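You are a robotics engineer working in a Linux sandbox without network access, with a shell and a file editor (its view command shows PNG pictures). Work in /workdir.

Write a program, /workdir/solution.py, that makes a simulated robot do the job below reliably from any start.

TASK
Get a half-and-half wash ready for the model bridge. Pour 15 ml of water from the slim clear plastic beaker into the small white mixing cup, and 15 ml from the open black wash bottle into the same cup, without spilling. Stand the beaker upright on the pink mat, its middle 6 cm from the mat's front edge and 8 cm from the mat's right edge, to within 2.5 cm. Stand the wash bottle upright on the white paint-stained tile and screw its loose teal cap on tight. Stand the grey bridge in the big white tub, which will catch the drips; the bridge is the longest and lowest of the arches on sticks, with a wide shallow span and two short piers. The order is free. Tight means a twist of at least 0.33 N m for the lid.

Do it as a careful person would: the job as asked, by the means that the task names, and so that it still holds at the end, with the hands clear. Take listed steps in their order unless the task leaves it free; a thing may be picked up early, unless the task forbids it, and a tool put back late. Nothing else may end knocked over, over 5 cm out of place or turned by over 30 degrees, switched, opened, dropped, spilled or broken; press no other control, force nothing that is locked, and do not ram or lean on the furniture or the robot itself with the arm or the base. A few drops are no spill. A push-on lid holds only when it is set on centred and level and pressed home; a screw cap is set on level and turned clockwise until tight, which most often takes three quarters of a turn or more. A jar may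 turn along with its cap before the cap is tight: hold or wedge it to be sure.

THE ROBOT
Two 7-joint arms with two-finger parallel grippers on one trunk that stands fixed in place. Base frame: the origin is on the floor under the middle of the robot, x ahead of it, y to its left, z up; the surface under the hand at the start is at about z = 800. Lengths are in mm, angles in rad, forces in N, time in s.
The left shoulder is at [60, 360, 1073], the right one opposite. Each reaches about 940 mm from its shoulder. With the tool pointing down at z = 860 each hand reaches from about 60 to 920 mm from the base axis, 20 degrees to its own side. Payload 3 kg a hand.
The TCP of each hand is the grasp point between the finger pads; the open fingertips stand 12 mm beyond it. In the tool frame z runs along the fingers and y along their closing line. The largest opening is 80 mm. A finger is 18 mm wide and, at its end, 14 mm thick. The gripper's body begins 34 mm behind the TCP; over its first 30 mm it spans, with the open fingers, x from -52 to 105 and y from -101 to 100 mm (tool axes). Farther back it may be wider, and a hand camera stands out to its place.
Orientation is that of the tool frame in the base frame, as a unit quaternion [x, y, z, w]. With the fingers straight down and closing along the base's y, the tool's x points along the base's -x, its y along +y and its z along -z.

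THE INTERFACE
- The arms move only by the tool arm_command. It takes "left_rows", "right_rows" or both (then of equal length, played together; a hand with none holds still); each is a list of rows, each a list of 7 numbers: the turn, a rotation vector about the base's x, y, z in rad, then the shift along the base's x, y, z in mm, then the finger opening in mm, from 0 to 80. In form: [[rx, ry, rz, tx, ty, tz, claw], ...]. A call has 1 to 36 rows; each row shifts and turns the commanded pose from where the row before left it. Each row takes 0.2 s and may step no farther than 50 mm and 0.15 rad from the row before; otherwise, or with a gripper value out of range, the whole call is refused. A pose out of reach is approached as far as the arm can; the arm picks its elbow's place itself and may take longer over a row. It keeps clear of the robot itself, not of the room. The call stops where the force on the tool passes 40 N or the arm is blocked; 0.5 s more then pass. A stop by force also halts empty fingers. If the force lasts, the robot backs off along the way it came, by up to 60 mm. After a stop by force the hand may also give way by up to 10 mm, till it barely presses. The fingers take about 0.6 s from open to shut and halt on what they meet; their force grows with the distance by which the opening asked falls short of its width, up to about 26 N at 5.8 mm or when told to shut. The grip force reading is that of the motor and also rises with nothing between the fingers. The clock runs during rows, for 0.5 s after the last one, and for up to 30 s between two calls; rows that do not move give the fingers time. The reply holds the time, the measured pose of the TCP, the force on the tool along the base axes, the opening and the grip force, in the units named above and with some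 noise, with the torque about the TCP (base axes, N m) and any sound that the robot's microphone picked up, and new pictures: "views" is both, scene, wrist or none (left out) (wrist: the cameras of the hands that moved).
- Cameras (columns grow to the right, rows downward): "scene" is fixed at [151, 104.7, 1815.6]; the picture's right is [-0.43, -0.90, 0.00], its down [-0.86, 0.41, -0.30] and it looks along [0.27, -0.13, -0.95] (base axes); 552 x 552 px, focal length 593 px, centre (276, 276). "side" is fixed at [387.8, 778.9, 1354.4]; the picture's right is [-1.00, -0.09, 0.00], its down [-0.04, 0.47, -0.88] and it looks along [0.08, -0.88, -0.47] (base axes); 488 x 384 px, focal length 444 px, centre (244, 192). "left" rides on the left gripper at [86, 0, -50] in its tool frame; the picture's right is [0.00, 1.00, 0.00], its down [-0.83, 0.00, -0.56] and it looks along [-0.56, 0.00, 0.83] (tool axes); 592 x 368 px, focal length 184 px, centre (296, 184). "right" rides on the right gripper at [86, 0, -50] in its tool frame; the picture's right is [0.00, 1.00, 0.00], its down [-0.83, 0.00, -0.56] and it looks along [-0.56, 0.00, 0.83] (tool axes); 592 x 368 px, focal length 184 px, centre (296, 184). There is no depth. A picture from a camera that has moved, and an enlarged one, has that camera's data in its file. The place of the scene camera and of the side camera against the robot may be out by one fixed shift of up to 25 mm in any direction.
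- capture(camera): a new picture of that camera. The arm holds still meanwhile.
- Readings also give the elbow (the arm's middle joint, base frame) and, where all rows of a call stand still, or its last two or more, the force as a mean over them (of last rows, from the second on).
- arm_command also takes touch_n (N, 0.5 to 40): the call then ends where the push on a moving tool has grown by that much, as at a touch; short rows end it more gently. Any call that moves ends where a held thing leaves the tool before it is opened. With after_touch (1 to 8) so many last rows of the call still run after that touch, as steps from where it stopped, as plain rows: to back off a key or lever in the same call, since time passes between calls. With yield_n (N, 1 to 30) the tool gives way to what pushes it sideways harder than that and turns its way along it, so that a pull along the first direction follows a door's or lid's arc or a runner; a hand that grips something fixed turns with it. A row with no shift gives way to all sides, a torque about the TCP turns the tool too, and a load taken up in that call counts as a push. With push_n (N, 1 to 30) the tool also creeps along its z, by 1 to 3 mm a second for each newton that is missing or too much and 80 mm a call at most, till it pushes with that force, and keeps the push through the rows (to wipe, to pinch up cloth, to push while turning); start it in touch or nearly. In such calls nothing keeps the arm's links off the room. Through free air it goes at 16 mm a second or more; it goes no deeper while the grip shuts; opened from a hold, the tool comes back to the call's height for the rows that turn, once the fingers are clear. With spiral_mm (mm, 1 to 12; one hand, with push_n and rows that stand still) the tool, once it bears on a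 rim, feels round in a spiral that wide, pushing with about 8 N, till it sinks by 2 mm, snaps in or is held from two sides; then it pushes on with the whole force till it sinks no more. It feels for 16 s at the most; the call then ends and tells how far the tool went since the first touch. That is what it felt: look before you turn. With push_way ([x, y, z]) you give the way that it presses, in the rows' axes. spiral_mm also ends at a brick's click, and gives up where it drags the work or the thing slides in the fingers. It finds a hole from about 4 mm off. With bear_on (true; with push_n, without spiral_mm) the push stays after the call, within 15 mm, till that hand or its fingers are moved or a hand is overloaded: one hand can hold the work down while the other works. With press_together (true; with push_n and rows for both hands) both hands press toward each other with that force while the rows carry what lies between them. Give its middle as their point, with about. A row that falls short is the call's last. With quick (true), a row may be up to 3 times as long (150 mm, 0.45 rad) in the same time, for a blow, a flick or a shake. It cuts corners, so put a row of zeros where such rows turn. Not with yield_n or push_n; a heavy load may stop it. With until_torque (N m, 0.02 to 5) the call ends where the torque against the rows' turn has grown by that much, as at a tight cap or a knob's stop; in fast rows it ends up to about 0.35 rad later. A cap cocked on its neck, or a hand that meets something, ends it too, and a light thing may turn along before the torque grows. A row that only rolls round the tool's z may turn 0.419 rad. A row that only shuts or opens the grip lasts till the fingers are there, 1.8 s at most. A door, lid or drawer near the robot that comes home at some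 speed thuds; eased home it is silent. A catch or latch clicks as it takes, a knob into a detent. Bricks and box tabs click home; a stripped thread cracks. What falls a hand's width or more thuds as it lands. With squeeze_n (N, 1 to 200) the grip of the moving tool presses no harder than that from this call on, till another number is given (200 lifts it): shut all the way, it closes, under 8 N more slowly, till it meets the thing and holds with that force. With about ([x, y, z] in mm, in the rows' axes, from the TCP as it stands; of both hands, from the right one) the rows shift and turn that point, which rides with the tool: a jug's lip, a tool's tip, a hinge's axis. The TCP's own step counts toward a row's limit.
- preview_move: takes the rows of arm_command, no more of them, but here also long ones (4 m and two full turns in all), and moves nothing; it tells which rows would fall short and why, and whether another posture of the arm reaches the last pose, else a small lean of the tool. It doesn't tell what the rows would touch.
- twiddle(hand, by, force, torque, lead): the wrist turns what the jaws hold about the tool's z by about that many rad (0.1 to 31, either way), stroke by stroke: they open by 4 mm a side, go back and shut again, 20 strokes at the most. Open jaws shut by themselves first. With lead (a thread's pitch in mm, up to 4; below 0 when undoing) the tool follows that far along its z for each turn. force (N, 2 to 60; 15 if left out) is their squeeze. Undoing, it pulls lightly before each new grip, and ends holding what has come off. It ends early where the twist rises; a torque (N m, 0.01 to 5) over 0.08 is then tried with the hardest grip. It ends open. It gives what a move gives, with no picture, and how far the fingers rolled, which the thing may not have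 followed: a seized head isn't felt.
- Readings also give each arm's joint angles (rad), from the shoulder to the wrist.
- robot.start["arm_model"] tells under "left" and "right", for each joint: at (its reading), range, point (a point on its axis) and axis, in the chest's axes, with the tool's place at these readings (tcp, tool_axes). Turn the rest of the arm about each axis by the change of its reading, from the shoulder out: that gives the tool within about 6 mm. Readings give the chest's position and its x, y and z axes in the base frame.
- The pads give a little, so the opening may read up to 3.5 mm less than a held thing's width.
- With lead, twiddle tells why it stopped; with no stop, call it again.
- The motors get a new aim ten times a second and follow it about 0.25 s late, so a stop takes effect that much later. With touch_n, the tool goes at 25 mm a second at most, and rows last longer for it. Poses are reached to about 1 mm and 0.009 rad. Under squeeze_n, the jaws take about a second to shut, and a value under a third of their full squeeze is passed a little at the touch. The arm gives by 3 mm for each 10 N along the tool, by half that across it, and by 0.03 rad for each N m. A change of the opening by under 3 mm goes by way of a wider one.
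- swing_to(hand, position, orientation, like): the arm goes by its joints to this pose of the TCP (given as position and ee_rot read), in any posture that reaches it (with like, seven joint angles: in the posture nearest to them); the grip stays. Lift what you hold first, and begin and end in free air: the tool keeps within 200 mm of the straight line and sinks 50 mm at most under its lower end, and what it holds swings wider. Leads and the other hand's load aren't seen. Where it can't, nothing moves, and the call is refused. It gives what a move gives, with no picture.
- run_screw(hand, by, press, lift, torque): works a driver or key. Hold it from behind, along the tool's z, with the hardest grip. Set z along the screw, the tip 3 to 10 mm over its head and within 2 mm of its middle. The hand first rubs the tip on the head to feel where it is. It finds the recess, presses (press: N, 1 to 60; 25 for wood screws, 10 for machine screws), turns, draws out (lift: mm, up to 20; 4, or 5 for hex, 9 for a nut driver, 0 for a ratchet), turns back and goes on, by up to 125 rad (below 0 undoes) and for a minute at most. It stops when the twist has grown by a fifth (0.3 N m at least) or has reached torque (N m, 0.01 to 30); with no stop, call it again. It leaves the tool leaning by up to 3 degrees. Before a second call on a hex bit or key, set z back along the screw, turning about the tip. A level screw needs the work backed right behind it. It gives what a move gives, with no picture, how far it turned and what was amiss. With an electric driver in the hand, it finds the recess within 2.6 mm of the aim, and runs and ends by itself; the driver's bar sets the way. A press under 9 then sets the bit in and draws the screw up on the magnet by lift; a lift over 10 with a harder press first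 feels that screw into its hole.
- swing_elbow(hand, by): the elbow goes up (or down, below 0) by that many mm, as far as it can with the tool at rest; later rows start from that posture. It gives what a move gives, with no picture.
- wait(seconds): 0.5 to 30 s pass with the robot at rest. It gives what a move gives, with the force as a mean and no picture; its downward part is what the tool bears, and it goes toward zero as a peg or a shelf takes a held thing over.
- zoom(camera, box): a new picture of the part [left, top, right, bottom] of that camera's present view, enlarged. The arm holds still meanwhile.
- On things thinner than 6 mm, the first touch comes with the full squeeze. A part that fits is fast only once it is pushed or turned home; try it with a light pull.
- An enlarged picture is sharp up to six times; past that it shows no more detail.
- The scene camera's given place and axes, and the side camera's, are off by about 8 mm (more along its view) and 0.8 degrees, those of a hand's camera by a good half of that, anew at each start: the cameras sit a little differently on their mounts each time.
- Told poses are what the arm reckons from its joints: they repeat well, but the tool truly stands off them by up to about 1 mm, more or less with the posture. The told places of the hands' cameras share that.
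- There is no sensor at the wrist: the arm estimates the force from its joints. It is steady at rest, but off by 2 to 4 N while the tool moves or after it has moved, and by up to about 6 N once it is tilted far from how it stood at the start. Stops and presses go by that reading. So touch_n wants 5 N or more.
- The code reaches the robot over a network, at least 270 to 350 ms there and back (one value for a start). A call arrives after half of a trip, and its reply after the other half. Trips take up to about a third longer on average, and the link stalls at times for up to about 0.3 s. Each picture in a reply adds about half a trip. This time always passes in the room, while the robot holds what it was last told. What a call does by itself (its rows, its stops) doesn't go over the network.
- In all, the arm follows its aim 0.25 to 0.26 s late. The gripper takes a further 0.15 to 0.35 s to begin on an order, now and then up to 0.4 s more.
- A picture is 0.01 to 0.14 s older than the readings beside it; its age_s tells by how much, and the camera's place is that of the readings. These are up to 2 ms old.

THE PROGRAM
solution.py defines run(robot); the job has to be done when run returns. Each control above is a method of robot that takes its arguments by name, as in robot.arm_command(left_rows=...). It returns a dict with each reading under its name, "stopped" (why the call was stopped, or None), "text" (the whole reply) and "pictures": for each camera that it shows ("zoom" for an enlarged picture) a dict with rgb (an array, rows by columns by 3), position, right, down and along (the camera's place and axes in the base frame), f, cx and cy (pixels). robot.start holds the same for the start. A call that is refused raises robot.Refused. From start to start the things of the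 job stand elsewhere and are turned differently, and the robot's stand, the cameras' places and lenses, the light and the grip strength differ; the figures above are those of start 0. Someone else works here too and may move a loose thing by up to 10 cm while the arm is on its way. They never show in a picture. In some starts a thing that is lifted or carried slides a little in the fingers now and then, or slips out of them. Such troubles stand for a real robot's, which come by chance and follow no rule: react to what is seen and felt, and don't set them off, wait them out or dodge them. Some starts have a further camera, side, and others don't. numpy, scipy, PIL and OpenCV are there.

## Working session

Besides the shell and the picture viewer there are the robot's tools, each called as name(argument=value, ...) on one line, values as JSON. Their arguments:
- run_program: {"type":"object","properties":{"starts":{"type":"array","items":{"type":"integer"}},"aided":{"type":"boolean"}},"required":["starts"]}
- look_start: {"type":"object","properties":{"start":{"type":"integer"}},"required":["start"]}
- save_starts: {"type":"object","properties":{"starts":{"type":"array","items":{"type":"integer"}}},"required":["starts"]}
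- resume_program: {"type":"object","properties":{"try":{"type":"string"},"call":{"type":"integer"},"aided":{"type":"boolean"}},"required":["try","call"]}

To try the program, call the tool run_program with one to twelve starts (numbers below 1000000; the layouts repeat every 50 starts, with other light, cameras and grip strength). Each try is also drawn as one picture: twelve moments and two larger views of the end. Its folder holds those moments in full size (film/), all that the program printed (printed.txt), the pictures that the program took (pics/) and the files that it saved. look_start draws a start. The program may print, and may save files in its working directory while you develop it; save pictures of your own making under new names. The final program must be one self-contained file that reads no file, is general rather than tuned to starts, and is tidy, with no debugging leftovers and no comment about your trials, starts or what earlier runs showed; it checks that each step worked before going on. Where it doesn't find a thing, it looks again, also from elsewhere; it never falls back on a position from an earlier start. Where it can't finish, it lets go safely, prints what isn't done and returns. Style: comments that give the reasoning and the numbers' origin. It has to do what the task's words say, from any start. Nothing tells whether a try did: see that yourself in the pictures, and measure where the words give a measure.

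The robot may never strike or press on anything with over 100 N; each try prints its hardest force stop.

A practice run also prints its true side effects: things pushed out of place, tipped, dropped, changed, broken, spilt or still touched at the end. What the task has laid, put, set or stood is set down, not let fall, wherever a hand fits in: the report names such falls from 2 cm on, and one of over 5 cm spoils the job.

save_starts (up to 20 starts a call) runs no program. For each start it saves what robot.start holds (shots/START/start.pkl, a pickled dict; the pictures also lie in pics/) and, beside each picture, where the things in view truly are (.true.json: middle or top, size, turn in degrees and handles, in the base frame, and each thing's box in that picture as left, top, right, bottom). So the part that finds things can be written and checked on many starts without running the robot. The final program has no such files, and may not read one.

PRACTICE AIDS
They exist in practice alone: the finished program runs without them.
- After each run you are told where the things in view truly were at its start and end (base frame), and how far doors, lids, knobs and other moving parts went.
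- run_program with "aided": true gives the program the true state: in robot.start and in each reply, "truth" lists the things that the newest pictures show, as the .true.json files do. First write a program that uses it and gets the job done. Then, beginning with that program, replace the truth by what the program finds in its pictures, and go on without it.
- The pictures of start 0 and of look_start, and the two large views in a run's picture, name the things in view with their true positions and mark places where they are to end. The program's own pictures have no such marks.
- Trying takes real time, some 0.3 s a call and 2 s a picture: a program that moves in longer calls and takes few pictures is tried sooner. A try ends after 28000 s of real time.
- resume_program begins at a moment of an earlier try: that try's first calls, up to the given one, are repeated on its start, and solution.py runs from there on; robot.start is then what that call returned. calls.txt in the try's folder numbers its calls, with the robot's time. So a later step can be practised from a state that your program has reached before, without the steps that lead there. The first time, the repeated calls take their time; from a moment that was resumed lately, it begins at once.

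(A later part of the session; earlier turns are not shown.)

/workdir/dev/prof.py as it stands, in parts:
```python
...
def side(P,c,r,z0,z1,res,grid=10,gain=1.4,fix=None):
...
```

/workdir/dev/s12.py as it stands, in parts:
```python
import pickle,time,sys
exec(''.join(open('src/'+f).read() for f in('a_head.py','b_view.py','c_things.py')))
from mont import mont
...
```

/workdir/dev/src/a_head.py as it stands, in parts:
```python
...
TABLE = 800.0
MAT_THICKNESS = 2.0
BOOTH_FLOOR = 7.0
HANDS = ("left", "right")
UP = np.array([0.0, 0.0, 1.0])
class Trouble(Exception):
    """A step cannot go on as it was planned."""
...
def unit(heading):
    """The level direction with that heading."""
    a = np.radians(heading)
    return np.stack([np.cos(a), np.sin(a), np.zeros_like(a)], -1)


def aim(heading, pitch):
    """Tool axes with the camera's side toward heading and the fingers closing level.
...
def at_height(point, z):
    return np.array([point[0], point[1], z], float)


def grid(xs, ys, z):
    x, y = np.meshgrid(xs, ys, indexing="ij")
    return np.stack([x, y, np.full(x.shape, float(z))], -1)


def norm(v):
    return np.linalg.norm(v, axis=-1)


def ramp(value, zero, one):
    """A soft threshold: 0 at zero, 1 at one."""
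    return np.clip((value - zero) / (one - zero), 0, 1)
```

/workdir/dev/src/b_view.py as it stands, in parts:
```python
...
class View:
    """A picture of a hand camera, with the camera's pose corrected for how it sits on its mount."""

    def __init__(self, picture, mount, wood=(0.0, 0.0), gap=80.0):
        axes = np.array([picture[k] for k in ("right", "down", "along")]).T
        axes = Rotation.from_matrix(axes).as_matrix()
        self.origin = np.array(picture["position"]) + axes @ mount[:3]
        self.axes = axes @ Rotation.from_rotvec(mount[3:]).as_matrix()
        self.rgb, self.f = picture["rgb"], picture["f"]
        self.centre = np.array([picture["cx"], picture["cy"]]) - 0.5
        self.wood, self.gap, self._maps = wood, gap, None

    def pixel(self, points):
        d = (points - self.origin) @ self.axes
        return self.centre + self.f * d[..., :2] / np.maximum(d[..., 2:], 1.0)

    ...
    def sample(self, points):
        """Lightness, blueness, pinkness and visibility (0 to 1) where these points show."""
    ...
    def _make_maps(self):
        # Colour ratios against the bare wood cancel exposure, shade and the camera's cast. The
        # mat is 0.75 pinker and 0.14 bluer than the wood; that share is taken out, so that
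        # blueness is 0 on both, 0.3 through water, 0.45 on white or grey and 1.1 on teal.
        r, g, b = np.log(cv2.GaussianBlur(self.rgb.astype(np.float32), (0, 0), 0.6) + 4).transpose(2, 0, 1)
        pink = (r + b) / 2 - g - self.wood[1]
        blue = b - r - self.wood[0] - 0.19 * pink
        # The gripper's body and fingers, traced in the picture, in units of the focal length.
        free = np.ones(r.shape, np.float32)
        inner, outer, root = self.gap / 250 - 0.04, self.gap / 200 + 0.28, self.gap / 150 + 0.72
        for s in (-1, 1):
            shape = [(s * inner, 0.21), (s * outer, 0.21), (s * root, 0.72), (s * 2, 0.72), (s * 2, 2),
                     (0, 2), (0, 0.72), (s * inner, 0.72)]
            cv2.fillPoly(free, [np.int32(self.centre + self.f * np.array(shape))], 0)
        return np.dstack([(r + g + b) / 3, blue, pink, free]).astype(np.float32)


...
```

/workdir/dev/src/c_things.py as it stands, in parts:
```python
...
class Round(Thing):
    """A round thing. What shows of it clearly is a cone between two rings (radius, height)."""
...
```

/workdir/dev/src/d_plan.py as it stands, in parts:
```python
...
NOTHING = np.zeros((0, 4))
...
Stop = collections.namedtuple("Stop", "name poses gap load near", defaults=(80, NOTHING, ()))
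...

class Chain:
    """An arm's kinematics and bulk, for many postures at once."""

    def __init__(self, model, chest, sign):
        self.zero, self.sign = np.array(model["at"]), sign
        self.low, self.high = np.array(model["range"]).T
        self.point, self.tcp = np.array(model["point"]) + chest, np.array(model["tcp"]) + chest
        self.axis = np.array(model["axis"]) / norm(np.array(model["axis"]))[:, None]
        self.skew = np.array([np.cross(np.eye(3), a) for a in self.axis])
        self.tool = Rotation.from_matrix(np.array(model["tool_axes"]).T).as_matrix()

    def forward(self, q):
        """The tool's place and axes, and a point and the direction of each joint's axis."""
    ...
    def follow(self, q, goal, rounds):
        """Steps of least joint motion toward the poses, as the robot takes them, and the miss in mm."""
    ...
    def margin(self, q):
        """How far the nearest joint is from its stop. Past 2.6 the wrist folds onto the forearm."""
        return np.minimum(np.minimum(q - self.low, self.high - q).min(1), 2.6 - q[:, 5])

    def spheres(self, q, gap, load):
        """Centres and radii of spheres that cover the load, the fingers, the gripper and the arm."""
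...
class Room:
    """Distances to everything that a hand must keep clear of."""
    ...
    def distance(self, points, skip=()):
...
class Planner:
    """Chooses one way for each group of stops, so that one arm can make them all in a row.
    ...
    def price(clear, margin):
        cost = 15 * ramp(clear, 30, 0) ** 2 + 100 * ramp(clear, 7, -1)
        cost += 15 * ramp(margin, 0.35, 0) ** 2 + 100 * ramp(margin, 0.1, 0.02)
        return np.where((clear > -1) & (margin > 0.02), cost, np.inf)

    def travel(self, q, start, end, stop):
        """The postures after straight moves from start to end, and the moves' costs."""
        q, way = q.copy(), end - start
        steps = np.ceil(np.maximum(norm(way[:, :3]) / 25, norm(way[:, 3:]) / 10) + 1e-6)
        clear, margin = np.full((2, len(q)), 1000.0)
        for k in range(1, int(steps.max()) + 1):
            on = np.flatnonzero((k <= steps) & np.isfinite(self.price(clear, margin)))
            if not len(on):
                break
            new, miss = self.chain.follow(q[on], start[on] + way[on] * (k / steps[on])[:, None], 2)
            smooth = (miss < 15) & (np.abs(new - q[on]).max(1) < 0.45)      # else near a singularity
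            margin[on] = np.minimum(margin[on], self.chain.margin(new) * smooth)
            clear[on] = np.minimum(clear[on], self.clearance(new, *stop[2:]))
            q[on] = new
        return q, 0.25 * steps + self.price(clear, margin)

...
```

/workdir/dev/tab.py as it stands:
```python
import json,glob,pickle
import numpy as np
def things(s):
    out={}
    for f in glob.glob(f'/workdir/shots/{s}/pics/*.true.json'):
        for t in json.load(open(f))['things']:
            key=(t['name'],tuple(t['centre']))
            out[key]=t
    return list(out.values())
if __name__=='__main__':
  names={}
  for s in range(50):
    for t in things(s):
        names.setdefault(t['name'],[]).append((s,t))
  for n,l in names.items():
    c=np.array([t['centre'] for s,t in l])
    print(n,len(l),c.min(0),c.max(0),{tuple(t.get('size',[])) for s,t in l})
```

View /workdir/v/a.png

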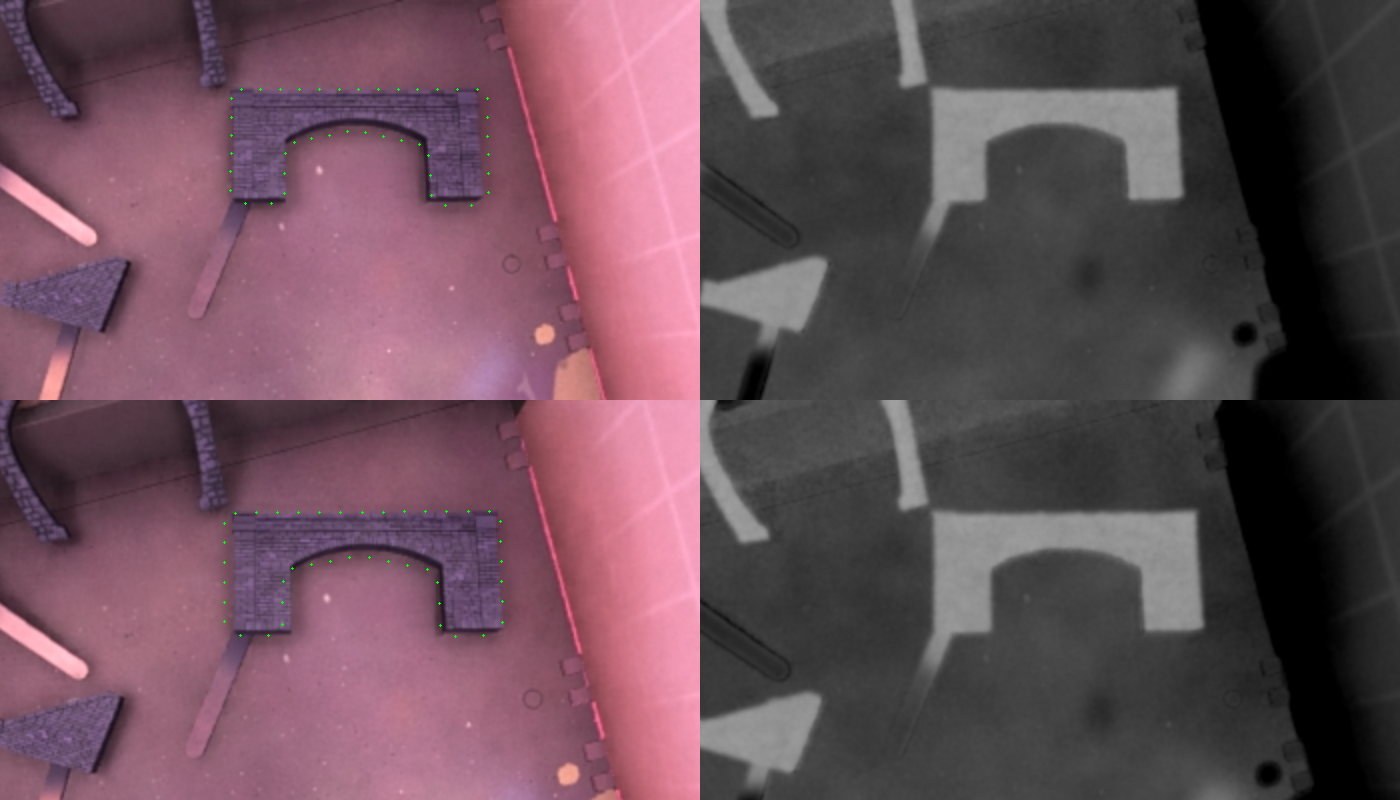

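```bash
cd /workdir/dev/src && python3 - <<'EOF'
s=open('b_view.py').read()
s=s.replace("def __init__(self, picture, mount, wood=(0.0, 0.0), gap=80.0):","def __init__(self, picture, mount, wood=(0.0, 0.0), gap=80.0, hidden=()):")
s=s.replace("self.wood, self.gap, self._maps = wood, gap, None","self.wood, self.gap, self.hidden, self._maps = wood, gap, hidden, None")
s=s.replace('''        return np.dstack([(r + g + b) / 3''','''        for centre, radius in self.hidden:           # spheres round what the hand holds
            ball = centre + radius * aim(*np.mgrid[0:360:30, 0:181:30])[..., 2].reshape(-1, 3)
            cv2.fillConvexPoly(free, cv2.convexHull(np.int32(self.pixel(ball).clip(-3000, 3000))), 0)
        return np.dstack([(r + g + b) / 3''')
open('b_view.py','w').write(s)
EOF
cat > c2_things.py <<'EOF'

class Tile(Flat):
    def __init__(self):
        super().__init__("tile", [(50, 50), (-50, 50), (-50, -50), (50, -50)], 7, np.arange(0, 90, 7.5),
                         blue=(0.35, 0.6), dark=(-1.2, -0.2), step=0.35)


class Bridge(Flat):
    """Its place is the middle of the pier with the stick; its x runs from there along the deck."""

    END = 112.5

    def __init__(self):
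        corners = [(-13, 27), (112, 27), (113, -28), (87, -28), (85, 2), (49, 10), (13.5, 3), (13, -27), (-13, -27)]
        super().__init__("bridge", corners, 9, np.arange(0, 360, 4.0), blue=(0.36, 0.7), dark=(-0.2, 1.8), step=0.2)
        plate = [(x, y, 5, 17) for x in (0, 33, 66, 99) for y in (-14, 14)]
        self.spheres = np.array(plate + [(-17, -48, 1, 9), (-31, -78, 1, 9)], float)

    def columns(self):
        return [(self.place + x * unit(self.yaw) + self.height * UP, 34) for x in (8, 50, 92)]


class Vessel(Round):
    """What is poured from. mouth is its radius at the lip, flare the lean of its wall below the lip.

    It is held over the cup at the tilt ready and begins to run at the tilt onset. From there on,
    each degree brings another rate ml above its lip.
    """

    def __init__(self, name, radius, height, low, high, mouth, flare, ready, onset, rate, **colour):
        super().__init__(name, radius, height, low, high, **colour)
        self.mouth, self.flare, self.ready, self.onset, self.rate = mouth, flare, ready, onset, rate
        self.spheres = np.array([(0, 0, z, radius + 3) for z in np.linspace(15, height - 14, 4)])
        self.poured = 0.0

    def lip(self, tilt):
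        """How far short of the cup's middle the lip is at that tilt, and how high above the table.

        It pours near the middle, so that a dribble down the wall still lands inside; when ready it
        draws back for the camera. Its wall stays 5 mm from the cup's rim, its foot 12 from the table.
        """
        short, a = np.interp(tilt, (self.ready, self.onset - 3), (16, 4)), np.radians(tilt)
        over_rim = CUP_HEIGHT + (CUP_RADIUS - short) / np.tan(a + np.radians(self.flare)) + 5 / np.sin(a)
        return short, np.maximum(over_rim, self.height * np.cos(a) + (self.radius - self.mouth) * np.sin(a) + 12)

    def tilt_for(self, ml):
        """The tilt of a dip that gives so much more.

        Flow over a lip goes about with the square of the volume e above it, so that a dip lets
        e - 1 / (1 / e + DRAIN) out.
        """
        above = ml / 2 + np.sqrt(ml ** 2 / 4 + ml / DRAIN)
        return self.onset + (self.poured + above) / self.rate


def fit_circle(view, middle, radii, channel):
    """The level circle near middle at which a channel (0 lightness up, 1 blueness down) steps outward.

    Gives its middle, its radius and the size of the step that two thirds of it reach.
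    """
    ways = unit(np.arange(0, 360, 5))
    values = view.sample(middle + radii[:, None, None] * ways)
    span = int(round(1.2 / (radii[1] - radii[0])))
    steps = (values[channel, span:] - values[channel, :-span]) * (1 - 2 * channel)
    seen = values[3].min(0) > 0.9
    # The middle of each ray's strongest step.
    rows = np.arange(len(steps))[:, None]
    weight = np.maximum(steps - 0.6 * steps.max(0), 0) * (np.abs(rows - steps.argmax(0)) <= span) + 1e-9
    edge = (ways * ((weight * (radii[span:] + radii[:-span])[:, None] / 2).sum(0) / weight.sum(0))[:, None])[seen, :2]
    if len(edge) < 36:
        return middle, 0.0, 0.0
    circle = np.r_[0, 0, np.median(norm(edge))]
    for scale in (2, 0.2):
        fit = least_squares(lambda c: norm(edge - c[:2]) - c[2], circle, loss="cauchy", f_scale=scale)
        circle = fit.x
    return middle + at_height(circle, 0), circle[2], np.percentile(steps.max(0)[seen] * (np.abs(fit.fun) < 0.7), 33)


def read_level(view, cup):
    """The ml of dark liquid in the cup, from how wide its surface looks within the rim from above."""
    rim, rim_radius, step = fit_circle(view, cup.place + CUP_HEIGHT * UP, np.arange(21, 28, 0.1), 1)
    if step < 0.1:
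        raise Trouble("the cup's rim can't be made out")
    _, radius, step = fit_circle(view, rim, np.arange(8, 22.5, 0.1), 0)
    if step < 0.5:
        return 0.0
    # Inside, the cup widens from 18 mm in radius at the table to 23 at the rim; its floor is 1.2 thick.
    flare = 5 / CUP_HEIGHT
    above = (view.origin[2] - rim[2]) * CUP_RADIUS / rim_radius
    slope = radius / (view.origin[2] - rim[2])
    level = (slope * (above + CUP_HEIGHT) - 18) / (slope + flare)
    return np.pi * ((18 + flare * level) ** 3 - (18 + flare * 1.2) ** 3) / (3000 * flare)

EOF
cat > e_hand.py <<'EOF'

# ---------------------------------------------------------------------------------- a hand

class Grip:
    """A way of holding a thing: the TCP at a point of it (ahead, left, up from its place) and pitched so.

    turn is the hand's heading against the thing's own.
    """

    def __init__(self, thing, point, pitch, width, turn=0):
        self.thing, self.point, self.pitch, self.width, self.turn = thing, np.array(point, float), pitch, width, turn
        self.load = np.c_[self.in_tool(thing.spheres[:, :3]), thing.spheres[:, 3]]

    def in_tool(self, points):
        return (points - self.point) @ aim(self.turn, self.pitch)

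    def poses(self, place, headings, tilt=0, part=(0, 0, 0)):
        """The hand's poses with that part of the thing at place, and the thing tilted ahead."""
        return poses(place, headings + self.turn, self.pitch - tilt, self.in_tool(np.array(part)))

    def stop(self, name, place, headings, tilt=0, part=(0, 0, 0), near=()):
        return Stop(name, self.poses(place, headings, tilt, part), self.width, self.load, (self.thing, *near))


class Hand:
    def __init__(self, robot, side, readings):
        self.robot, self.side, self.readings = robot, side, readings
        self.sign = 1 if side == "left" else -1
        self.chain = Chain(robot.start["arm_model"][side], np.array(robot.start["chest position"]), self.sign)
        self.heading, self.opening, self.grip = 180.0, 80.0, None
        self.mount, self.wood = np.zeros(6), None

    def read(self, name):
        return np.array(self.readings[f"{self.side}_{name}"], float)

    def joints(self):
        return self.read("joint angles")

    def axes(self):
        return Rotation.from_quat(self.read("ee_rot")).as_matrix()

    def pose(self):
        """The measured pose, its heading counted through full turns as the last move's was."""
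        x, y, z = self.axes().T
        heading = self.heading + (np.degrees(np.arctan2(y[0], -y[1])) - self.heading + 180) % 360 - 180
        return np.r_[self.read("position"), heading, np.degrees(np.arctan2(x[2], -z[2]))]

    def play(self, path, **options):
        """Go through the poses, a row for each, and come to rest. Tells why it stopped early, if it did."""
        path = np.vstack([path, path[-1]])
        for part in np.array_split(path, -(-len(path) // 36)):
            axes = np.vstack([self.axes()[None], aim(part[:, 3], part[:, 4])])
            turns = Rotation.from_matrix(axes[1:] @ axes[:-1].transpose(0, 2, 1)).as_rotvec()
            shifts = np.diff(np.vstack([self.read("position"), part[:, :3]]), axis=0)
            stopped = self.command(np.c_[turns, shifts], **options)
            self.heading = part[-1, 3]
            if stopped:
                return stopped
        return None

    def command(self, moves, **options):
        rows = np.c_[moves, np.full(len(moves), self.opening)].tolist()
        reply = self.robot.arm_command(**{f"{self.side}_rows": rows}, **options)
        self.readings.update(reply)
        if self.grip and abs(self.read("finger_gap") - self.grip.width) > 5:
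            name, self.grip = self.grip.thing.name, None
            raise Trouble(f"the {name} is not between the fingers")
        return reply["stopped"]

    def line(self, pose, pace):
        """A straight path at pace mm, or a fifth as many degrees, a row, with half steps at its ends."""
        start = self.pose()
        way = pose - start
        rows = int(np.ceil(max(norm(way[:3]) / pace, norm(way[3:]) / min(pace / 5, 8), 1)))
        return start + np.outer(np.r_[np.arange(0.5, rows) / rows, 1], way)

    def go(self, *stops, pace=40):
        for pose in stops:
            stopped = self.play(self.line(pose, pace))
            if stopped or norm(self.read("position") - pose[:3]) > 6:
                raise Trouble(f"the {self.side} hand did not get where it was sent ({stopped})")

    def swing(self, pose, posture):
        orientation = Rotation.from_matrix(aim(*pose[3:])).as_quat()
        reply = self.robot.swing_to(hand=self.side, position=pose[:3].tolist(), orientation=orientation.tolist(),
                                    like=posture.tolist())
        self.readings.update(reply)
        self.heading = pose[3]
        if reply["stopped"]:
            raise Trouble(f"the {self.side} arm's swing was stopped ({reply['stopped']})")

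    def lower(self, pose, beyond=8):
        """Feel down to a little beyond the pose. Tells how far above it something was touched."""
        if not self.play(self.line(raised(pose, -beyond), 4), touch_n=6):
            raise Trouble(f"the {self.side} hand found nothing to set its load on")
        return self.read("position")[2] - pose[2]

    def open(self, gap=80):
        self.opening, self.grip = gap, None
        self.command(np.zeros((3, 6)))

    def shut(self, grip):
        self.opening = 0
        self.command(np.zeros((3, 6)))
        self.grip = grip
        self.command(np.zeros((1, 6)))

    def picture(self):
        return self.robot.capture(camera=self.side)["pictures"][self.side]

    def view(self, picture=None):
        load = self.grip.load if self.grip else NOTHING
        hidden = list(zip(self.read("position") + load[:, :3] @ self.axes().T, load[:, 3] - 3))
        return View(picture or self.picture(), self.mount, self.wood, self.read("finger_gap"), hidden)

    def close_up(self, wide, point, reach):
        """An enlarged view of what lies within reach of the point, given a wide view from the same pose."""
        corners = wide.pixel(point + reach * unit(np.arange(0, 360, 30)))
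        box = np.clip([corners.min(0), corners.max(0)], 0, wide.rgb.shape[1::-1]).round().astype(int)
        return self.view(self.robot.zoom(camera=self.side, box=box.ravel().tolist())["pictures"]["zoom"])

EOF
python3 - <<'EOF'
s=open('d_plan.py').read()
s=s.replace('''

class Chain:''','''

def raised(pose, up, back=0):
    """The pose, or poses, so much higher and so much farther back against the heading."""
    pose = np.array(pose)
    pose[..., :3] += up * UP - back * unit(pose[..., 3])
    return pose


class Chain:''')
open('d_plan.py','w').write(s)
s=open('a_head.py').read()
s=s.replace('''HANDS = (''','''CUP_RADIUS, CUP_HEIGHT = 24.0, 42.0
MEASURE = 15.0              # ml from each vessel
DRAIN = 0.09                # per ml: how fully a dip of two seconds drains what stands above the lip
HANDS = (''')
open('a_head.py','w').write(s)
EOF
cat > f_job.py <<'EOF'

# ---------------------------------------------------------------------------------- the job

AROUND = np.arange(0.0, 360, 15)        # the headings that the planner chooses from
CARRY = 105                             # clears the bottle, the tallest loose thing, by 15


class Job:
    def __init__(self, robot):
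        self.robot = robot
        readings = dict(robot.start)
        self.hands = [Hand(robot, side, readings) for side in HANDS]
        self.tub = Round("tub", 52, 80, (51.5, 78), (52, 80), blue=(0.3, 0.5), dark=(-0.5, 0.6), step=0.2)
        self.cap = Round("cap", 17, 16, (17, 0), (17, 16), blue=(0.75, 1.4), dark=(-0.1, 1), step=0.6)
        self.cap.spheres = np.array([(0, 0, 8, 19.0)])
        self.cup = Round("cup", CUP_RADIUS, CUP_HEIGHT, (23.8, 41), (24, 42),
                         blue=(0.36, 0.52), dark=(-0.5, 0.7), step=0.33)
        self.bottle = Vessel("bottle", 22, 90, (21.5, 0), (21.5, 58), mouth=14, flare=-15, ready=40, onset=68.5,
                             rate=2.8, blue=(0.4, 1.2), dark=(0.45, 2.5), step=0.25)
        self.beaker = Vessel("beaker", 27.5, 72, (23, 0), (25, 47), mouth=27.5, flare=3, ready=30, onset=47,
                             rate=2.0, blue=(0.2, 0.55), dark=(-1, 0.4), step=0.22)
        self.tile, self.bridge = Tile(), Bridge()
        # The most distinctive first: what is found rules its place out for the rest.
        self.loose = [self.tub, self.tile, self.cap, self.bottle, self.cup, self.beaker]
        self.room = None
        self.calibrated = False

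    # ------------------------------------------------------------------ moving

    def other(self, hand):
        return self.hands[hand is self.hands[0]]

    def plan(self, hand, groups, swing=False):
        _, route = Planner(self.room, hand, self.other(hand)).plan(groups, swing)
        if route is None:
            raise Trouble(f"the {hand.side} hand has no clear way to its stop '{groups[0][0].name}'")
        return route

    def choose(self, thing, ways):
        """The hand, grip and route of the first way (hand, grip, groups) that is roomy, else of the best."""
        best = (np.inf, None)
        for hand, grip, groups in ways:
            cost, route = Planner(self.room, hand, self.other(hand)).plan(groups, swing=True)
            if cost < best[0] - 10:
                best = cost, (hand, grip, route)
            if best[0] < 7 * sum(map(len, groups)):
                break
        if best[1] is None:
            raise Trouble(f"there is no room to handle the {thing.name}")
        return best[1]

    def nearest_hands(self, *things):
        return self.hands[::1 if sum(thing.place[1] for thing in things) > 0 else -1]

    def home(self, hand):
        """Beside the work, high up, and far enough from the shoulder for any heading."""
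        return [Stop("home", poses(np.array([340, 550 * hand.sign, 1110]), hand.sign * np.array([170.0, 140]), 10))]

    def park(self, hand):
        if norm(hand.pose()[:3] - self.home(hand)[0].poses[0, :3]) > 10:
            route = self.plan(hand, [self.home(hand)], swing=True)
            hand.swing(route["home"], route["posture"])

    # ------------------------------------------------------------------ pouring

    def vessel_grip(self, vessel, pitch):
        """At 53 mm, the axis through the pads' middle: the rim then just clears the gripper's body."""
        return Grip(vessel, 53 * UP - 4 * aim(0, pitch)[:, 2], pitch, 2 * vessel.radius - 1.5)

    def taking(self, grip):
        thing = grip.thing
        at = grip.poses(thing.place, AROUND)
        return [Stop("hover", raised(at, 90, 70)), Stop("near", raised(at, 35, 45), near=(thing,)),
                Stop("grip", at, near=(thing,)), grip.stop("lift", thing.place + CARRY * UP, AROUND)]

    def tilted(self, grip, headings, tilt):
        vessel = grip.thing
        short, height = vessel.lip(np.asarray(tilt, float)[..., None])
        lip = self.cup.place + height * UP - short * unit(headings)
        return grip.poses(lip, headings, tilt, (vessel.mouth, 0, vessel.height))

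    def pouring(self, grip):
        vessel = grip.thing
        ready = self.tilted(grip, AROUND, vessel.ready)
        upright = grip.stop("upright", self.cup.place + CARRY * UP - 55 * unit(AROUND), AROUND)
        close = upright._replace(near=(vessel, self.cup))
        return [upright, upright._replace(name="over", poses=raised(ready, 85)),
                close._replace(name="ready", poses=ready),
                close._replace(name="dip", poses=self.tilted(grip, AROUND, vessel.onset + 28 / vessel.rate)),
                close._replace(name="back", poses=ready), close._replace(name="clear", poses=raised(ready, 85)),
                upright._replace(name="righted")]

    def setting(self, grip, spots):
        spots, headings = np.repeat(spots, len(AROUND), 0), np.tile(AROUND, len(spots))
        above = grip.stop("above", spots + CARRY * UP, headings)
        return [above, grip.stop("down", spots, headings), Stop("away", above.poses, near=above.near)]

    def free_spots(self, thing, count=3):
        """Bare spots where either hand can spin above the thing: off the shoulders, short of the booth."""
        x = self.room.corner[0]
        spots = grid(np.arange(x - 220, x - 40, 15), np.arange(-240, 241, 15), TABLE).reshape(-1, 3)
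        room = np.minimum(self.room.distance(spots, (thing,)) - thing.radius, self.room.distance(spots + 150 * UP, self.loose) - 100)
        room = np.minimum(room, np.hypot(spots[:, 0] - 60, np.abs(spots[:, 1]) - 360) - 300)
        room = np.minimum(room, norm(spots - self.cup.place) - 70) - 0.03 * np.abs(spots[:, 1])
        chosen = []
        while len(chosen) < count and room.max() > 15:
            chosen.append(spots[room.argmax()])
            room[norm(spots - chosen[-1]) < 70] = 0
        return np.array(chosen).reshape(-1, 3)

    def beaker_goal(self):
        return self.room.corner + [60, 80, MAT_THICKNESS]

    def vessel_ways(self, vessel, spots):
        for pitch in (62, 54, 46, 36):
            grip = self.vessel_grip(vessel, pitch)
            for hand in self.nearest_hands(vessel, self.cup):
                yield hand, grip, [self.taking(grip), self.pouring(grip), self.setting(grip, spots)]

    # ------------------------------------------------------------------ the cap

    def cap_ways(self):
        grip = Grip(self.cap, 14.5 * UP, 0, 32.7)
        at = grip.poses(self.cap.place, AROUND)
        taking = [Stop("hover", raised(at, 125, 60)), Stop("near", raised(at, 50), 60), Stop("grip", at, 60, near=(self.cap,)),
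                  grip.stop("lift", self.cap.place + 125 * UP, AROUND)]
        for hand in self.hands:
            yield hand, grip, [taking, self.seating(grip), self.tightening(), self.standing()]

    def capped(self):
        return Grip(self.bottle, 94 * UP, 0, 32.7)

    def seating(self, grip):
        sight = grip.stop("sight", self.bottle.place + 125 * UP - 70 * unit(AROUND), AROUND)
        return [sight, grip.stop("neck", self.bottle.place + 100 * UP, AROUND, near=(self.bottle,)),
                grip.stop("screwed", self.bottle.place + 82 * UP, AROUND - 240, near=(self.bottle,)),
                self.capped().stop("hanging", self.bottle.place + 125 * UP, AROUND - 240, near=(self.cap,))]

    def meeting_place(self):
        return np.array([min(self.room.corner[0] - 100, 430), 0, TABLE + 165])

    def tightening(self):
        grip = self.capped()
        return [grip.stop("meet", self.meeting_place(), AROUND[::2], near=(self.cap,)),
                grip.stop("tight", self.meeting_place(), AROUND[::2] - 150, near=(self.cap,))]

    def holding(self, helper):
        at = poses(self.meeting_place() + 35 * UP, helper.sign * np.arange(45.0, 150, 15), -90)
        return [Stop("beside", raised(at, 0, -130)), Stop("hold", at)]

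    def standing(self):
        grip, top = self.capped(), self.tile.place + self.tile.height * UP
        above = grip.stop("above", top + CARRY * UP, AROUND, near=(self.cap, self.tile))
        return [above._replace(name="view", poses=raised(above.poses, 15, 60)), above,
                above._replace(name="down", poses=grip.poses(top, AROUND)), Stop("away", above.poses, 60, near=above.near)]

    # ------------------------------------------------------------------ the bridge

    def bridge_grip(self, x, y, pitch, width, turn):
        """The fingertips' lower corners pass 1 mm above what the bridge lies on."""
        a = np.radians(pitch)
        return Grip(self.bridge, (x, y, 12 * np.cos(a) + 9 * np.sin(a) + 1), pitch, width, turn)

    def lifting(self, grip, places, yaws, up, prefix=""):
        at, gap = grip.poses(places, yaws), min(grip.width + 22, 80)
        return [Stop(prefix + "hover", raised(at, 85, 45), gap), Stop(prefix + "near", raised(at, 35, 12), gap, near=(self.bridge,)),
                Stop(prefix + "grip", at, gap, near=(self.bridge,)), grip.stop(prefix + "lift", places + up * UP, yaws)]

    def tubbing(self, grip):
        foot, end = self.tub.place - 20 * unit(AROUND) + 2 * UP, (Bridge.END, 0, 0)
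        down = grip.stop("stand", foot, AROUND, 75, end, near=(self.tub,))
        return [grip.stop("level", self.tub.place + 150 * UP - 50 * unit(AROUND), AROUND),
                grip.stop("hang", foot + 105 * UP + 10 * unit(AROUND), AROUND, 75, end), down,
                Stop("leave", raised(down.poses, 50, -35), near=down.near)]

    def bridge_ways(self):
        yaw = np.array([self.bridge.yaw])
        for pitch in (35, 20):
            grip = self.bridge_grip(3, 0, pitch, 53, 0)
            for hand in self.hands:
                yield hand, grip, [self.lifting(grip, self.bridge.place, yaw, 115), self.tubbing(grip)]

    def pull_ways(self):
        yaw = np.array([self.bridge.yaw])
        second = self.bridge_grip(3, 0, 35, 53, 0)
        yaws = np.tile(AROUND, 2)
        spots = self.room.corner + np.repeat([(110, 630, BOOTH_FLOOR), (105, 700, BOOTH_FLOOR)], len(AROUND), 0) - 45 * unit(yaws)
        for pitch in (35, 45, 25):
            grip = self.bridge_grip(0, -14, pitch, 25, 90)
            laying = [grip.stop("above", spots + 40 * UP, yaws), grip.stop("down", spots, yaws),
                      Stop("away", raised(grip.poses(spots, yaws), 85), 47, near=(self.bridge,))]
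            for hand in self.hands:
                yield hand, grip, [self.lifting(grip, self.bridge.place, yaw, 40),
                                   laying + self.lifting(second, spots, yaws, 115, "next "), self.tubbing(second)]
EOF
cd .. && cat > build.py <<'EOF'
import glob,sys
def source(): return ''.join(open(f).read() for f in sorted(glob.glob('/workdir/dev/src/*.py'),key=lambda f:f.replace('c2_','cz')))
if __name__=='__main__':
    s=source()+''.join(open('/workdir/dev/'+f).read() for f in sys.argv[1:])
    open('/workdir/solution.py','w').write(s); print(s.count('\n'),'lines')
EOF
cat > p1.py <<'EOF'
import os; os.environ['OMP_NUM_THREADS']='1'; os.environ['OPENBLAS_NUM_THREADS']='1'
import pickle,time,sys
from build import source
exec(source())
from tab import things
np.set_printoptions(precision=2,suppress=True,linewidth=170)
NAMES={'slop tub':'tub','palette tile':'tile','wash bottle':'bottle','mixing cup':'cup','water beaker':'beaker'}
class R: pass
def setq(h,q):
    p,M,_,_=h.chain.forward(q[None]); h.readings.update({h.side+'_position':p[0],h.side+'_ee_rot':Rotation.from_matrix(M[0]).as_quat(),h.side+'_joint angles':q})
def make(s):
    r=R(); r.start=pickle.load(open(f'/workdir/shots/{s}/start.pkl','rb')); J=Job(r); T=things(s)
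    c=at_height(np.array([t for t in T if t['name']=='craft mat'][0]['centre'])-[300,470,0],800)
    for t in T:
        if t['name'] in NAMES and t['centre'][0]<c[0]+150: getattr(J,NAMES[t['name']]).place=at_height(t['centre'],800)
    J.cap.place=c+[-180,620,0]; J.bridge.place=c+[309,637.7,7]; J.bridge.yaw=256.
    J.room=Room(c,J.loose+[J.bridge])
    for h in J.hands:
        q,e=h.chain.follow(np.array([[0,-.5,0,2.5,0,1.2,0.]]),J.home(h)[0].poses[:1],30); setq(h,q[0])
    return J
def show(J,ways,first=True):
    out=[]
    for hand,grip,groups in ways:
        t=time.time(); c,r=Planner(J.room,hand,J.other(hand)).plan(groups,True); n=sum(map(len,groups))
        out.append('%s%d:%.1f(%.1fs)'%(hand.side[0],grip.pitch,c/n,time.time()-t))
        if c<7*n and first: break
    return ' '.join(out)
if __name__=='__main__':
  for s in eval(sys.argv[1]):
    J=make(s)
    if any(t.place is None for t in J.loose): print(s,'missing',[t.name for t in J.loose if t.place is None]); continue
    print(s,J.room.corner[:2],'BOT',show(J,J.vessel_ways(J.bottle,J.free_spots(J.bottle))),end=' | ')
    J.bottle.place=J.free_spots(J.bottle)[0]
    print('BK',show(J,J.vessel_ways(J.beaker,J.beaker_goal()[None])),end=' | '); J.beaker.place=J.beaker_goal()
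    print('CAP',show(J,J.cap_ways()),end=' | '); J.bottle.place=J.tile.place+[0,0,7]; J.cap.place=None
    print('PULL',show(J,J.pull_ways()),flush=True)
EOF
timeout 550 python3 p1.py "range(0,6)"
```

```text
0 [ 500. -400.] BOT r62:1.2(5.7s) | BK r62:1.2(2.2s) | CAP l0:4.2(2.0s) | PULL l35:inf(0.1s) r35:inf(0.0s) l45:inf(0.1s) r45:inf(0.0s) l25:inf(0.0s) r25:inf(0.0s)
1 [ 500. -500.] BOT r62:1.3(3.5s) | BK r62:1.4(2.4s) | CAP l0:2.2(3.5s) | PULL l35:inf(0.0s) r35:inf(0.1s) l45:inf(0.1s) r45:inf(0.1s) l25:inf(0.0s) r25:inf(0.0s)
2 [ 550. -500.] BOT r62:4.3(2.5s) | BK r62:2.2(2.1s) | CAP l0:2.0(3.4s) | PULL l35:inf(0.0s) r35:inf(0.0s) l45:inf(0.0s) r45:inf(0.0s) l25:inf(0.0s) r25:inf(0.0s)
3 [ 550. -500.] BOT r62:1.6(3.8s) | BK r62:2.6(2.5s) | CAP l0:inf(0.2s) r0:inf(0.2s) | PULL l35:inf(0.0s) r35:inf(0.0s) l45:inf(0.0s) r45:inf(0.0s) l25:inf(0.0s) r25:inf(0.0s)
4 [ 600. -400.] BOT r62:1.4(4.8s) | BK r62:1.3(2.4s) | CAP l0:1.9(3.4s) | PULL l35:inf(0.1s) r35:inf(0.0s) l45:inf(0.0s) r45:inf(0.0s) l25:inf(0.0s) r25:inf(0.0s)
5 [ 550. -450.] BOT r62:inf(0.2s) l62:1.9(3.3s) | BK r62:1.3(2.3s) | CAP l0:2.1(3.3s) | PULL l35:inf(0.0s) r35:inf(0.0s) l45:inf(0.1s) r45:inf(0.0s) l25:inf(0.0s) r25:inf(0.0s)
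```

```bash
cd /workdir/dev && cat > p2.py <<'EOF'
from p1 import *
import p1
T0=Planner.travel; S0=Planner.swings
def why(P,q,gap=80,load=NOTHING,near=()):
    c,r=P.chain.spheres(q,gap,load); d=P.room.distance(c,near)-r; i=d.argmin(1)
    o=(cdist(c.reshape(-1,3),P.other)-P.other_radii).min(1).reshape(d.shape)-r
    return [(q[k].round(2),'sph',int(i[k]-len(load)),c[k,i[k]].round(),round(d[k,i[k]]),'oth',round(o[k].min())) for k in range(len(q))]
def tr(self,q,a,b,stop):
    q2,c=T0(self,q,a,b,stop); k=c.argmin(); print('  ',stop.name,len(c),np.isfinite(c).sum(),c.min().round(1),b[k],*why(self,q2[[k]],*stop[2:])[0])
    if not np.isfinite(c).any():
        for w,bb in list(zip(why(self,q2,*stop[2:]),b))[:8]: print('      ',bb,*w)
    return q2,c
def sw(self,stop):
    o,q,c=S0(self,stop); print(' swing',len(o),np.isfinite(c).sum())
    if len(stop.poses)<3:
        for w,cc in zip(why(self,q),c): print('      ',cc.round(1),*w)
    return o,q,c
Planner.travel=tr; Planner.swings=sw
if __name__=='__main__':
    J=make(int(sys.argv[1])); exec(sys.argv[2])
EOF
python3 p2.py 0 "print(show(J,itertools.islice(J.pull_ways(),1)))"; python3 p2.py 3 "print(J.tub.place,J.cap.place); print(show(J,J.cap_ways()))";  python3 p2.py 5 "print(J.bottle.place); print(show(J,itertools.islice(J.vessel_ways(J.bottle,J.free_spots(J.bottle)),1)))"
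```

```text
 swing 29 0
       inf [-0.84  0.95  1.05  1.88 -1.58  0.48 -2.26] sph 27 [ 618.  285. 1105.] 14 oth 713
       inf [-0.79  0.88  0.97  1.88 -1.52  0.41 -2.26] sph 27 [ 618.  285. 1105.] 14 oth 713
       inf [-0.92  1.08  1.18  1.88 -1.69  0.61 -2.27] sph 27 [ 618.  285. 1105.] 14 oth 713
       inf [-0.95  1.14  1.23  1.88 -1.73  0.67 -2.28] sph 27 [ 618.  285. 1105.] 14 oth 713
       inf [-1.    1.3   1.34  1.89 -1.83  0.8  -2.31] sph 27 [ 618.  285. 1105.] 14 oth 713
       inf [-0.49  0.66  0.58  1.91 -1.17  0.16 -2.37] sph 27 [ 618.  285. 1105.] 14 oth 663
       inf [-0.33  0.6   0.41  1.94 -0.94  0.07 -2.52] sph 27 [ 618.  285. 1105.] 14 oth 634
       inf [-0.39  0.62  0.47  1.93 -1.04  0.1  -2.45] sph 27 [ 618.  285. 1105.] 14 oth 645
       inf [-0.54  0.68  0.64  1.9  -1.23  0.19 -2.34] sph 27 [ 618.  285. 1105.] 14 oth 673
       inf [-0.58  0.71  0.7   1.89 -1.29  0.22 -2.32] sph 27 [ 618.  285. 1105.] 14 oth 683
       inf [-0.67  0.77  0.81  1.89 -1.39  0.29 -2.28] sph 27 [ 618.  285. 1105.] 14 oth 703
       inf [-0.1   0.55  0.21  2.01 -0.42 -0.01 -2.93] sph 27 [ 618.  285. 1105.] 14 oth 594
       inf [-0.11  0.55  0.21  2.01 -0.42 -0.01 -2.92] sph 27 [ 618.  285. 1105.] 14 oth 594
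       inf [ 0.09  0.53  0.1   2.02  0.29 -0.02 -3.51] sph 27 [ 618.  285. 1105.] 14 oth 557
       inf [-0.06  0.54  0.18  2.03 -0.26 -0.02 -3.05] sph 27 [ 618.  285. 1105.] 14 oth 585
       inf [ 0.07  0.53  0.11  2.03  0.22 -0.03 -3.46] sph 27 [ 618.  285. 1105.] 14 oth 561
       inf [ 0.02  0.53  0.14  2.03  0.04 -0.03 -3.3 ] sph 27 [ 618.  285. 1105.] 14 oth 570
       inf [ 0.08  0.53  0.11  2.03  0.26 -0.02 -3.49] sph 27 [ 618.  285. 1105.] 14 oth 559
       inf [-0.2   0.57  0.28  1.98 -0.68  0.01 -2.72] sph 27 [ 618.  285. 1105.] 14 oth 611
       inf [-0.15  0.56  0.25  2.   -0.57 -0.   -2.8 ] sph 27 [ 618.  285. 1105.] 14 oth 603
       inf [ 0.19  0.77 -0.15  1.34 -2.73 -0.47 -0.45] sph 28 [ 709.  297. 1124.] -38 oth 584
       inf [-0.06  0.79  0.35  1.33  2.76 -0.46  0.16] sph 30 [ 731.  324. 1135.] -49 oth 607
       inf [-0.09  0.79  0.41  1.34  2.67 -0.47  0.23] sph 30 [ 733.  316. 1137.] -50 oth 610
       inf [ 2.09 -1.63 -1.61  1.92 -2.03  1.07 -2.41] sph 27 [ 618.  285. 1105.] 14 oth 713
       inf [ 2.18 -1.17 -1.89  1.89 -1.75  0.69 -2.28] sph 27 [ 618.  285. 1105.] 14 oth 713
       inf [ 2.28 -0.97 -2.07  1.88 -1.6   0.5  -2.26] sph 27 [ 618.  285. 1105.] 14 oth 713
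       inf [ 2.38 -0.85 -2.21  1.88 -1.49  0.38 -2.26] sph 27 [ 618.  285. 1105.] 14 oth 713
       inf [ 2.52 -0.73 -2.4   1.89 -1.33  0.25 -2.3 ] sph 27 [ 618.  285. 1105.] 14 oth 691
       inf [ 2.72 -0.63 -2.64  1.92 -1.08  0.11 -2.43] sph 27 [ 618.  285. 1105.] 14 oth 650
l35:inf(0.0s)
[463. 117. 800.] [370. 120. 800.]
 swing 307 239
   hover 239 239 0.2 [327.57  77.57 939.5   45.     0.  ] [-0.39 -0.73  1.27  2.67  0.89  0.96 -2.19] sph 3 [361.  44. 937.] 43 oth 309
   near 239 130 3.7 [370.  120.  864.5 180.    0. ] [-0.78 -0.22  1.54  2.73  0.51  0.47  0.3 ] sph 8 [370.  66. 920.] 20 oth 402
   grip 130 0 inf [370.  120.  814.5   0.    0. ] [-0.95 -0.64  1.82  2.65  1.15  0.68 -3.28] sph 21 [463. 120. 897.] -3 oth 282
       [370.  120.  814.5   0.    0. ] [-0.95 -0.64  1.82  2.65  1.15  0.68 -3.28] sph 21 [463. 120. 897.] -3 oth 282
       [370.  120.  814.5   0.    0. ] [-0.15  0.13  0.75  2.74 -0.29  0.32 -2.28] sph 21 [463. 120. 897.] -3 oth 495
       [370.  120.  814.5   0.    0. ] [-1.27 -0.16  2.03  2.74  0.45  0.38 -2.8 ] sph 21 [457. 123. 900.] 0 oth 418
       [370.  120.  814.5   0.    0. ] [ 0.59  0.09  0.06  2.75 -0.02  0.3  -2.47] sph 21 [463. 120. 897.] -3 oth 466
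       [370.  120.  814.5   0.    0. ] [ 0.45  0.09  0.2   2.75 -0.06  0.3  -2.44] sph 21 [463. 120. 897.] -3 oth 470
       [370.  120.  814.5   0.    0. ] [ 0.17  0.1   0.46  2.75 -0.15  0.31 -2.37] sph 21 [463. 120. 897.] -3 oth 480
       [370.  120.  814.5   0.    0. ] [ 1.2   0.11 -0.51  2.75  0.17  0.31 -2.6 ] sph 21 [463. 120. 897.] -3 oth 446
       [370.  120.  814.5   0.    0. ] [ 1.13  0.1  -0.44  2.75  0.14  0.31 -2.59] sph 21 [463. 120. 897.] -3 oth 449
 swing 263 97
   hover 97 97 0.2 [310.  120.  939.5   0.    0. ] [ 0.88  0.16  0.22  2.23 -0.05  0.75 -2.01] sph 3 [310.  73. 937.] 37 oth 248
   near 97 70 3.4 [370.  120.  864.5 180.    0. ] [ 2.    0.71 -1.04  2.09  0.85  0.85  0.45] sph 8 [370.  66. 919.] 20 oth 246
   grip 70 0 inf [370.  120.  814.5   0.    0. ] [ 0.84  0.45  0.15  2.14 -0.12  0.56 -2.06] sph 21 [463. 120. 897.] -3 oth 290
       [370.  120.  814.5   0.    0. ] [ 0.84  0.45  0.15  2.14 -0.12  0.56 -2.06] sph 21 [463. 120. 897.] -3 oth 290
       [370.  120.  814.5   0.    0. ] [ 1.24  0.46 -0.23  2.14  0.19  0.56 -2.28] sph 21 [463. 120. 897.] -3 oth 290
       [370.  120.  814.5   0.    0. ] [ 1.12  0.45 -0.11  2.14  0.09  0.56 -2.21] sph 21 [463. 120. 897.] -3 oth 290
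       [370.  120.  814.5   0.    0. ] [ 1.48  0.51 -0.47  2.12  0.4   0.6  -2.42] sph 21 [463. 120. 897.] -3 oth 290
       [370.  120.  814.5  15.    0. ] [-1.37 -0.63  2.37  2.1   0.7   0.69 -2.87] sph 21 [460. 144. 897.] -3 oth 267
       [370.  120.  814.5  15.    0. ] [ 0.22  0.63  0.77  2.1  -0.7   0.69 -1.94] sph 21 [460. 144. 897.] -3 oth 290
       [370.  120.  814.5  15.    0. ] [ 0.86  0.45  0.14  2.14 -0.11  0.56 -2.33] sph 21 [460. 144. 897.] -3 oth 290
       [370.  120.  814.5  15.    0. ] [ 1.25  0.46 -0.24  2.14  0.2   0.56 -2.55] sph 21 [460. 144. 897.] -3 oth 290
l0:inf(0.1s) r0:inf(0.1s)
[531. 191. 800.]
 swing 134 1
   hover 1 1 1.0 [494.23 127.32 944.88  60.    62.  ] [ 1.42  0.4  -0.58  2.09  2.56  0.48  0.64] sph 18 [540.  45. 971.] 25 oth 351
   near 1 1 7.2 [506.73 148.97 889.88  60.    62.  ] [ 1.39  0.58 -0.56  2.    2.64  0.55  0.64] sph 18 [553.  66. 916.] 13 oth 329
   grip 1 1 7.8 [529.23 187.94 854.88  60.    62.  ] [ 1.35  0.76 -0.52  1.8   2.65  0.54  0.7 ] sph 19 [560.  79. 897.] 16 oth 310
   lift 1 1 5.9 [529.23 187.94 959.88  60.    62.  ] [ 1.36  0.55 -0.52  1.83  2.45  0.38  0.83] sph 19 [ 560.   79. 1002.] 33 oth 300
   upright 29 5 11.2 [ 415.   -341.53  959.88   90.     62.  ] [ 0.73 -0.24 -1.13  2.67  0.84  1.21  0.66] sph -4 [ 415. -338.  920.] 59 oth 600
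   over 5 5 1.2 [ 441.   -328.04  955.45  120.     22.  ] [ 0.82 -0.31 -0.87  2.61  0.11  0.93  0.97] sph -4 [ 452. -348.  923.] 70 oth 588
   ready 5 5 1.0 [ 441.   -328.04  870.45  120.     22.  ] [ 1.    0.03 -1.01  2.63  0.52  0.77  0.61] sph 18 [ 521. -305.  921.] 134 oth 522
   dip 5 0 inf [ 404.15 -323.48  867.25   75.    -16.5 ] [ 0.14 -0.14 -0.03  2.86 -0.25  0.48  2.08] sph 32 [ 248. -262. 1191.] 92 oth 511
       [ 404.15 -323.48  867.25   75.    -16.5 ] [ 0.14 -0.14 -0.03  2.86 -0.25  0.48  2.08] sph 32 [ 248. -262. 1191.] 92 oth 511
       [ 415.   -324.91  867.25   90.    -16.5 ] [ 0.32 -0.09 -0.18  2.8  -0.6   0.56  2.08] sph 32 [ 243. -268. 1182.] 82 oth 515
       [ 425.85 -323.48  867.25  105.    -16.5 ] [ 0.82 -0.11 -0.8   2.79  0.27  0.5   1.09] sph 21 [ 408. -257.  954.] 141 oth 544
       [ 435.96 -319.3   867.25  120.    -16.5 ] [ 1.03 -0.06 -1.    2.72  0.25  0.58  0.87] sph 18 [ 516. -296.  923.] 132 oth 537
       [ 444.64 -312.64  867.25  135.    -16.5 ] [ 1.15 -0.07 -1.07  2.74 -0.06  0.47  0.92] sph 18 [ 507. -261.  924.] 118 oth 536
r62:inf(0.2s)
```

```bash
cd /workdir/dev && python3 - <<'EOF'
s=open('src/d_plan.py').read()
s=s.replace('''        clear, margin = np.full((2, len(q)), 1000.0)
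        for k''','''        (clear, margin), haste = np.full((2, len(q)), 1000.0), np.zeros(len(q))
        for k''')
s=s.replace('''            smooth = (miss < 15) & (np.abs(new - q[on]).max(1) < 0.45)      # else near a singularity
            margin[on] = np.minimum(margin[on], self.chain.margin(new) * smooth)
''','''            haste[on] = np.maximum(haste[on], np.abs(new - q[on]).max(1))      # grows near a singularity
            margin[on] = np.minimum(margin[on], self.chain.margin(new) * (miss < 25) * (haste[on] < 0.65))
''')
s=s.replace("return q, 0.25 * steps + self.price(clear, margin)","return q, 0.25 * steps + 15 * ramp(haste, 0.25, 0.65) ** 2 + self.price(clear, margin)")
open('src/d_plan.py','w').write(s)
s=open('src/f_job.py').read()
s=s.replace('''    def bridge_ways(self):''','''    def booth_mouth(self):
        headings, pitches = np.mgrid[-45:46:30, 20:61:20].reshape(2, -1)
        return [Stop("mouth", poses(self.room.corner + [0, 700, 170], headings, pitches))]

    def bridge_ways(self):''')
s=s.replace("[self.lifting(grip, self.bridge.place","[self.booth_mouth(), self.lifting(grip, self.bridge.place")
open('src/f_job.py','w').write(s)
EOF
python3 p2.py 0 "print(show(J,itertools.islice(J.pull_ways(),1)))"
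```

```text
 swing 154 122
   mouth 122 122 0.2 [500. 300. 970. -45.  20.] [-0.89 -0.42  1.02  2.65  1.01  0.68  1.71] sph 3 [467. 266. 967.] 78 oth 398
   hover 55 26 7.2 [751.75 251.97 907.99 -14.    35.  ] [-0.09  0.55  0.2   2.02 -0.38 -0.02 -2.95] sph 27 [ 618.  285. 1105.] 14 oth 592
   near 26 25 3.6 [783.77 243.99 857.99 -14.    35.  ] [-0.59  0.95  0.77  1.71 -1.48  0.32 -2.26] sph 6 [773. 330. 903.] 30 oth 726
   grip 25 0 inf [795.42 241.09 822.99 -14.    35.  ] [-0.31  0.92  0.43  1.64 -1.25  0.13 -2.32] sph 6 [784. 327. 868.] -5 oth 684
       [795.42 241.09 822.99 -14.    35.  ] [-0.31  0.92  0.43  1.64 -1.25  0.13 -2.32] sph 6 [784. 327. 868.] -5 oth 684
       [795.42 241.09 822.99 -14.    35.  ] [ 0.03  0.82  0.11  1.78 -0.22 -0.06 -3.08] sph 6 [784. 327. 868.] -5 oth 610
       [795.42 241.09 822.99 -14.    35.  ] [-0.2   0.88  0.29  1.67 -1.05  0.05 -2.43] sph 6 [784. 327. 868.] -5 oth 661
       [795.42 241.09 822.99 -14.    35.  ] [-0.35  0.93  0.48  1.64 -1.3   0.15 -2.3 ] sph 6 [784. 327. 868.] -5 oth 692
       [795.42 241.09 822.99 -14.    35.  ] [-0.19  0.87  0.28  1.68 -1.02  0.04 -2.45] sph 6 [784. 327. 868.] -5 oth 659
       [795.42 241.09 822.99 -14.    35.  ] [ 2.77 -0.94 -2.64  1.64 -1.33  0.17 -2.29] sph 6 [784. 327. 868.] -5 oth 696
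       [795.42 241.09 822.99 -14.    35.  ] [ 0.04  0.82  0.11  1.78 -0.14 -0.07 -3.15] sph 6 [784. 327. 868.] -5 oth 607
       [795.42 241.09 822.99 -14.    35.  ] [-0.22  0.88  0.31  1.67 -1.08  0.06 -2.41] sph 6 [784. 327. 868.] -5 oth 665
l35:inf(0.2s)
```

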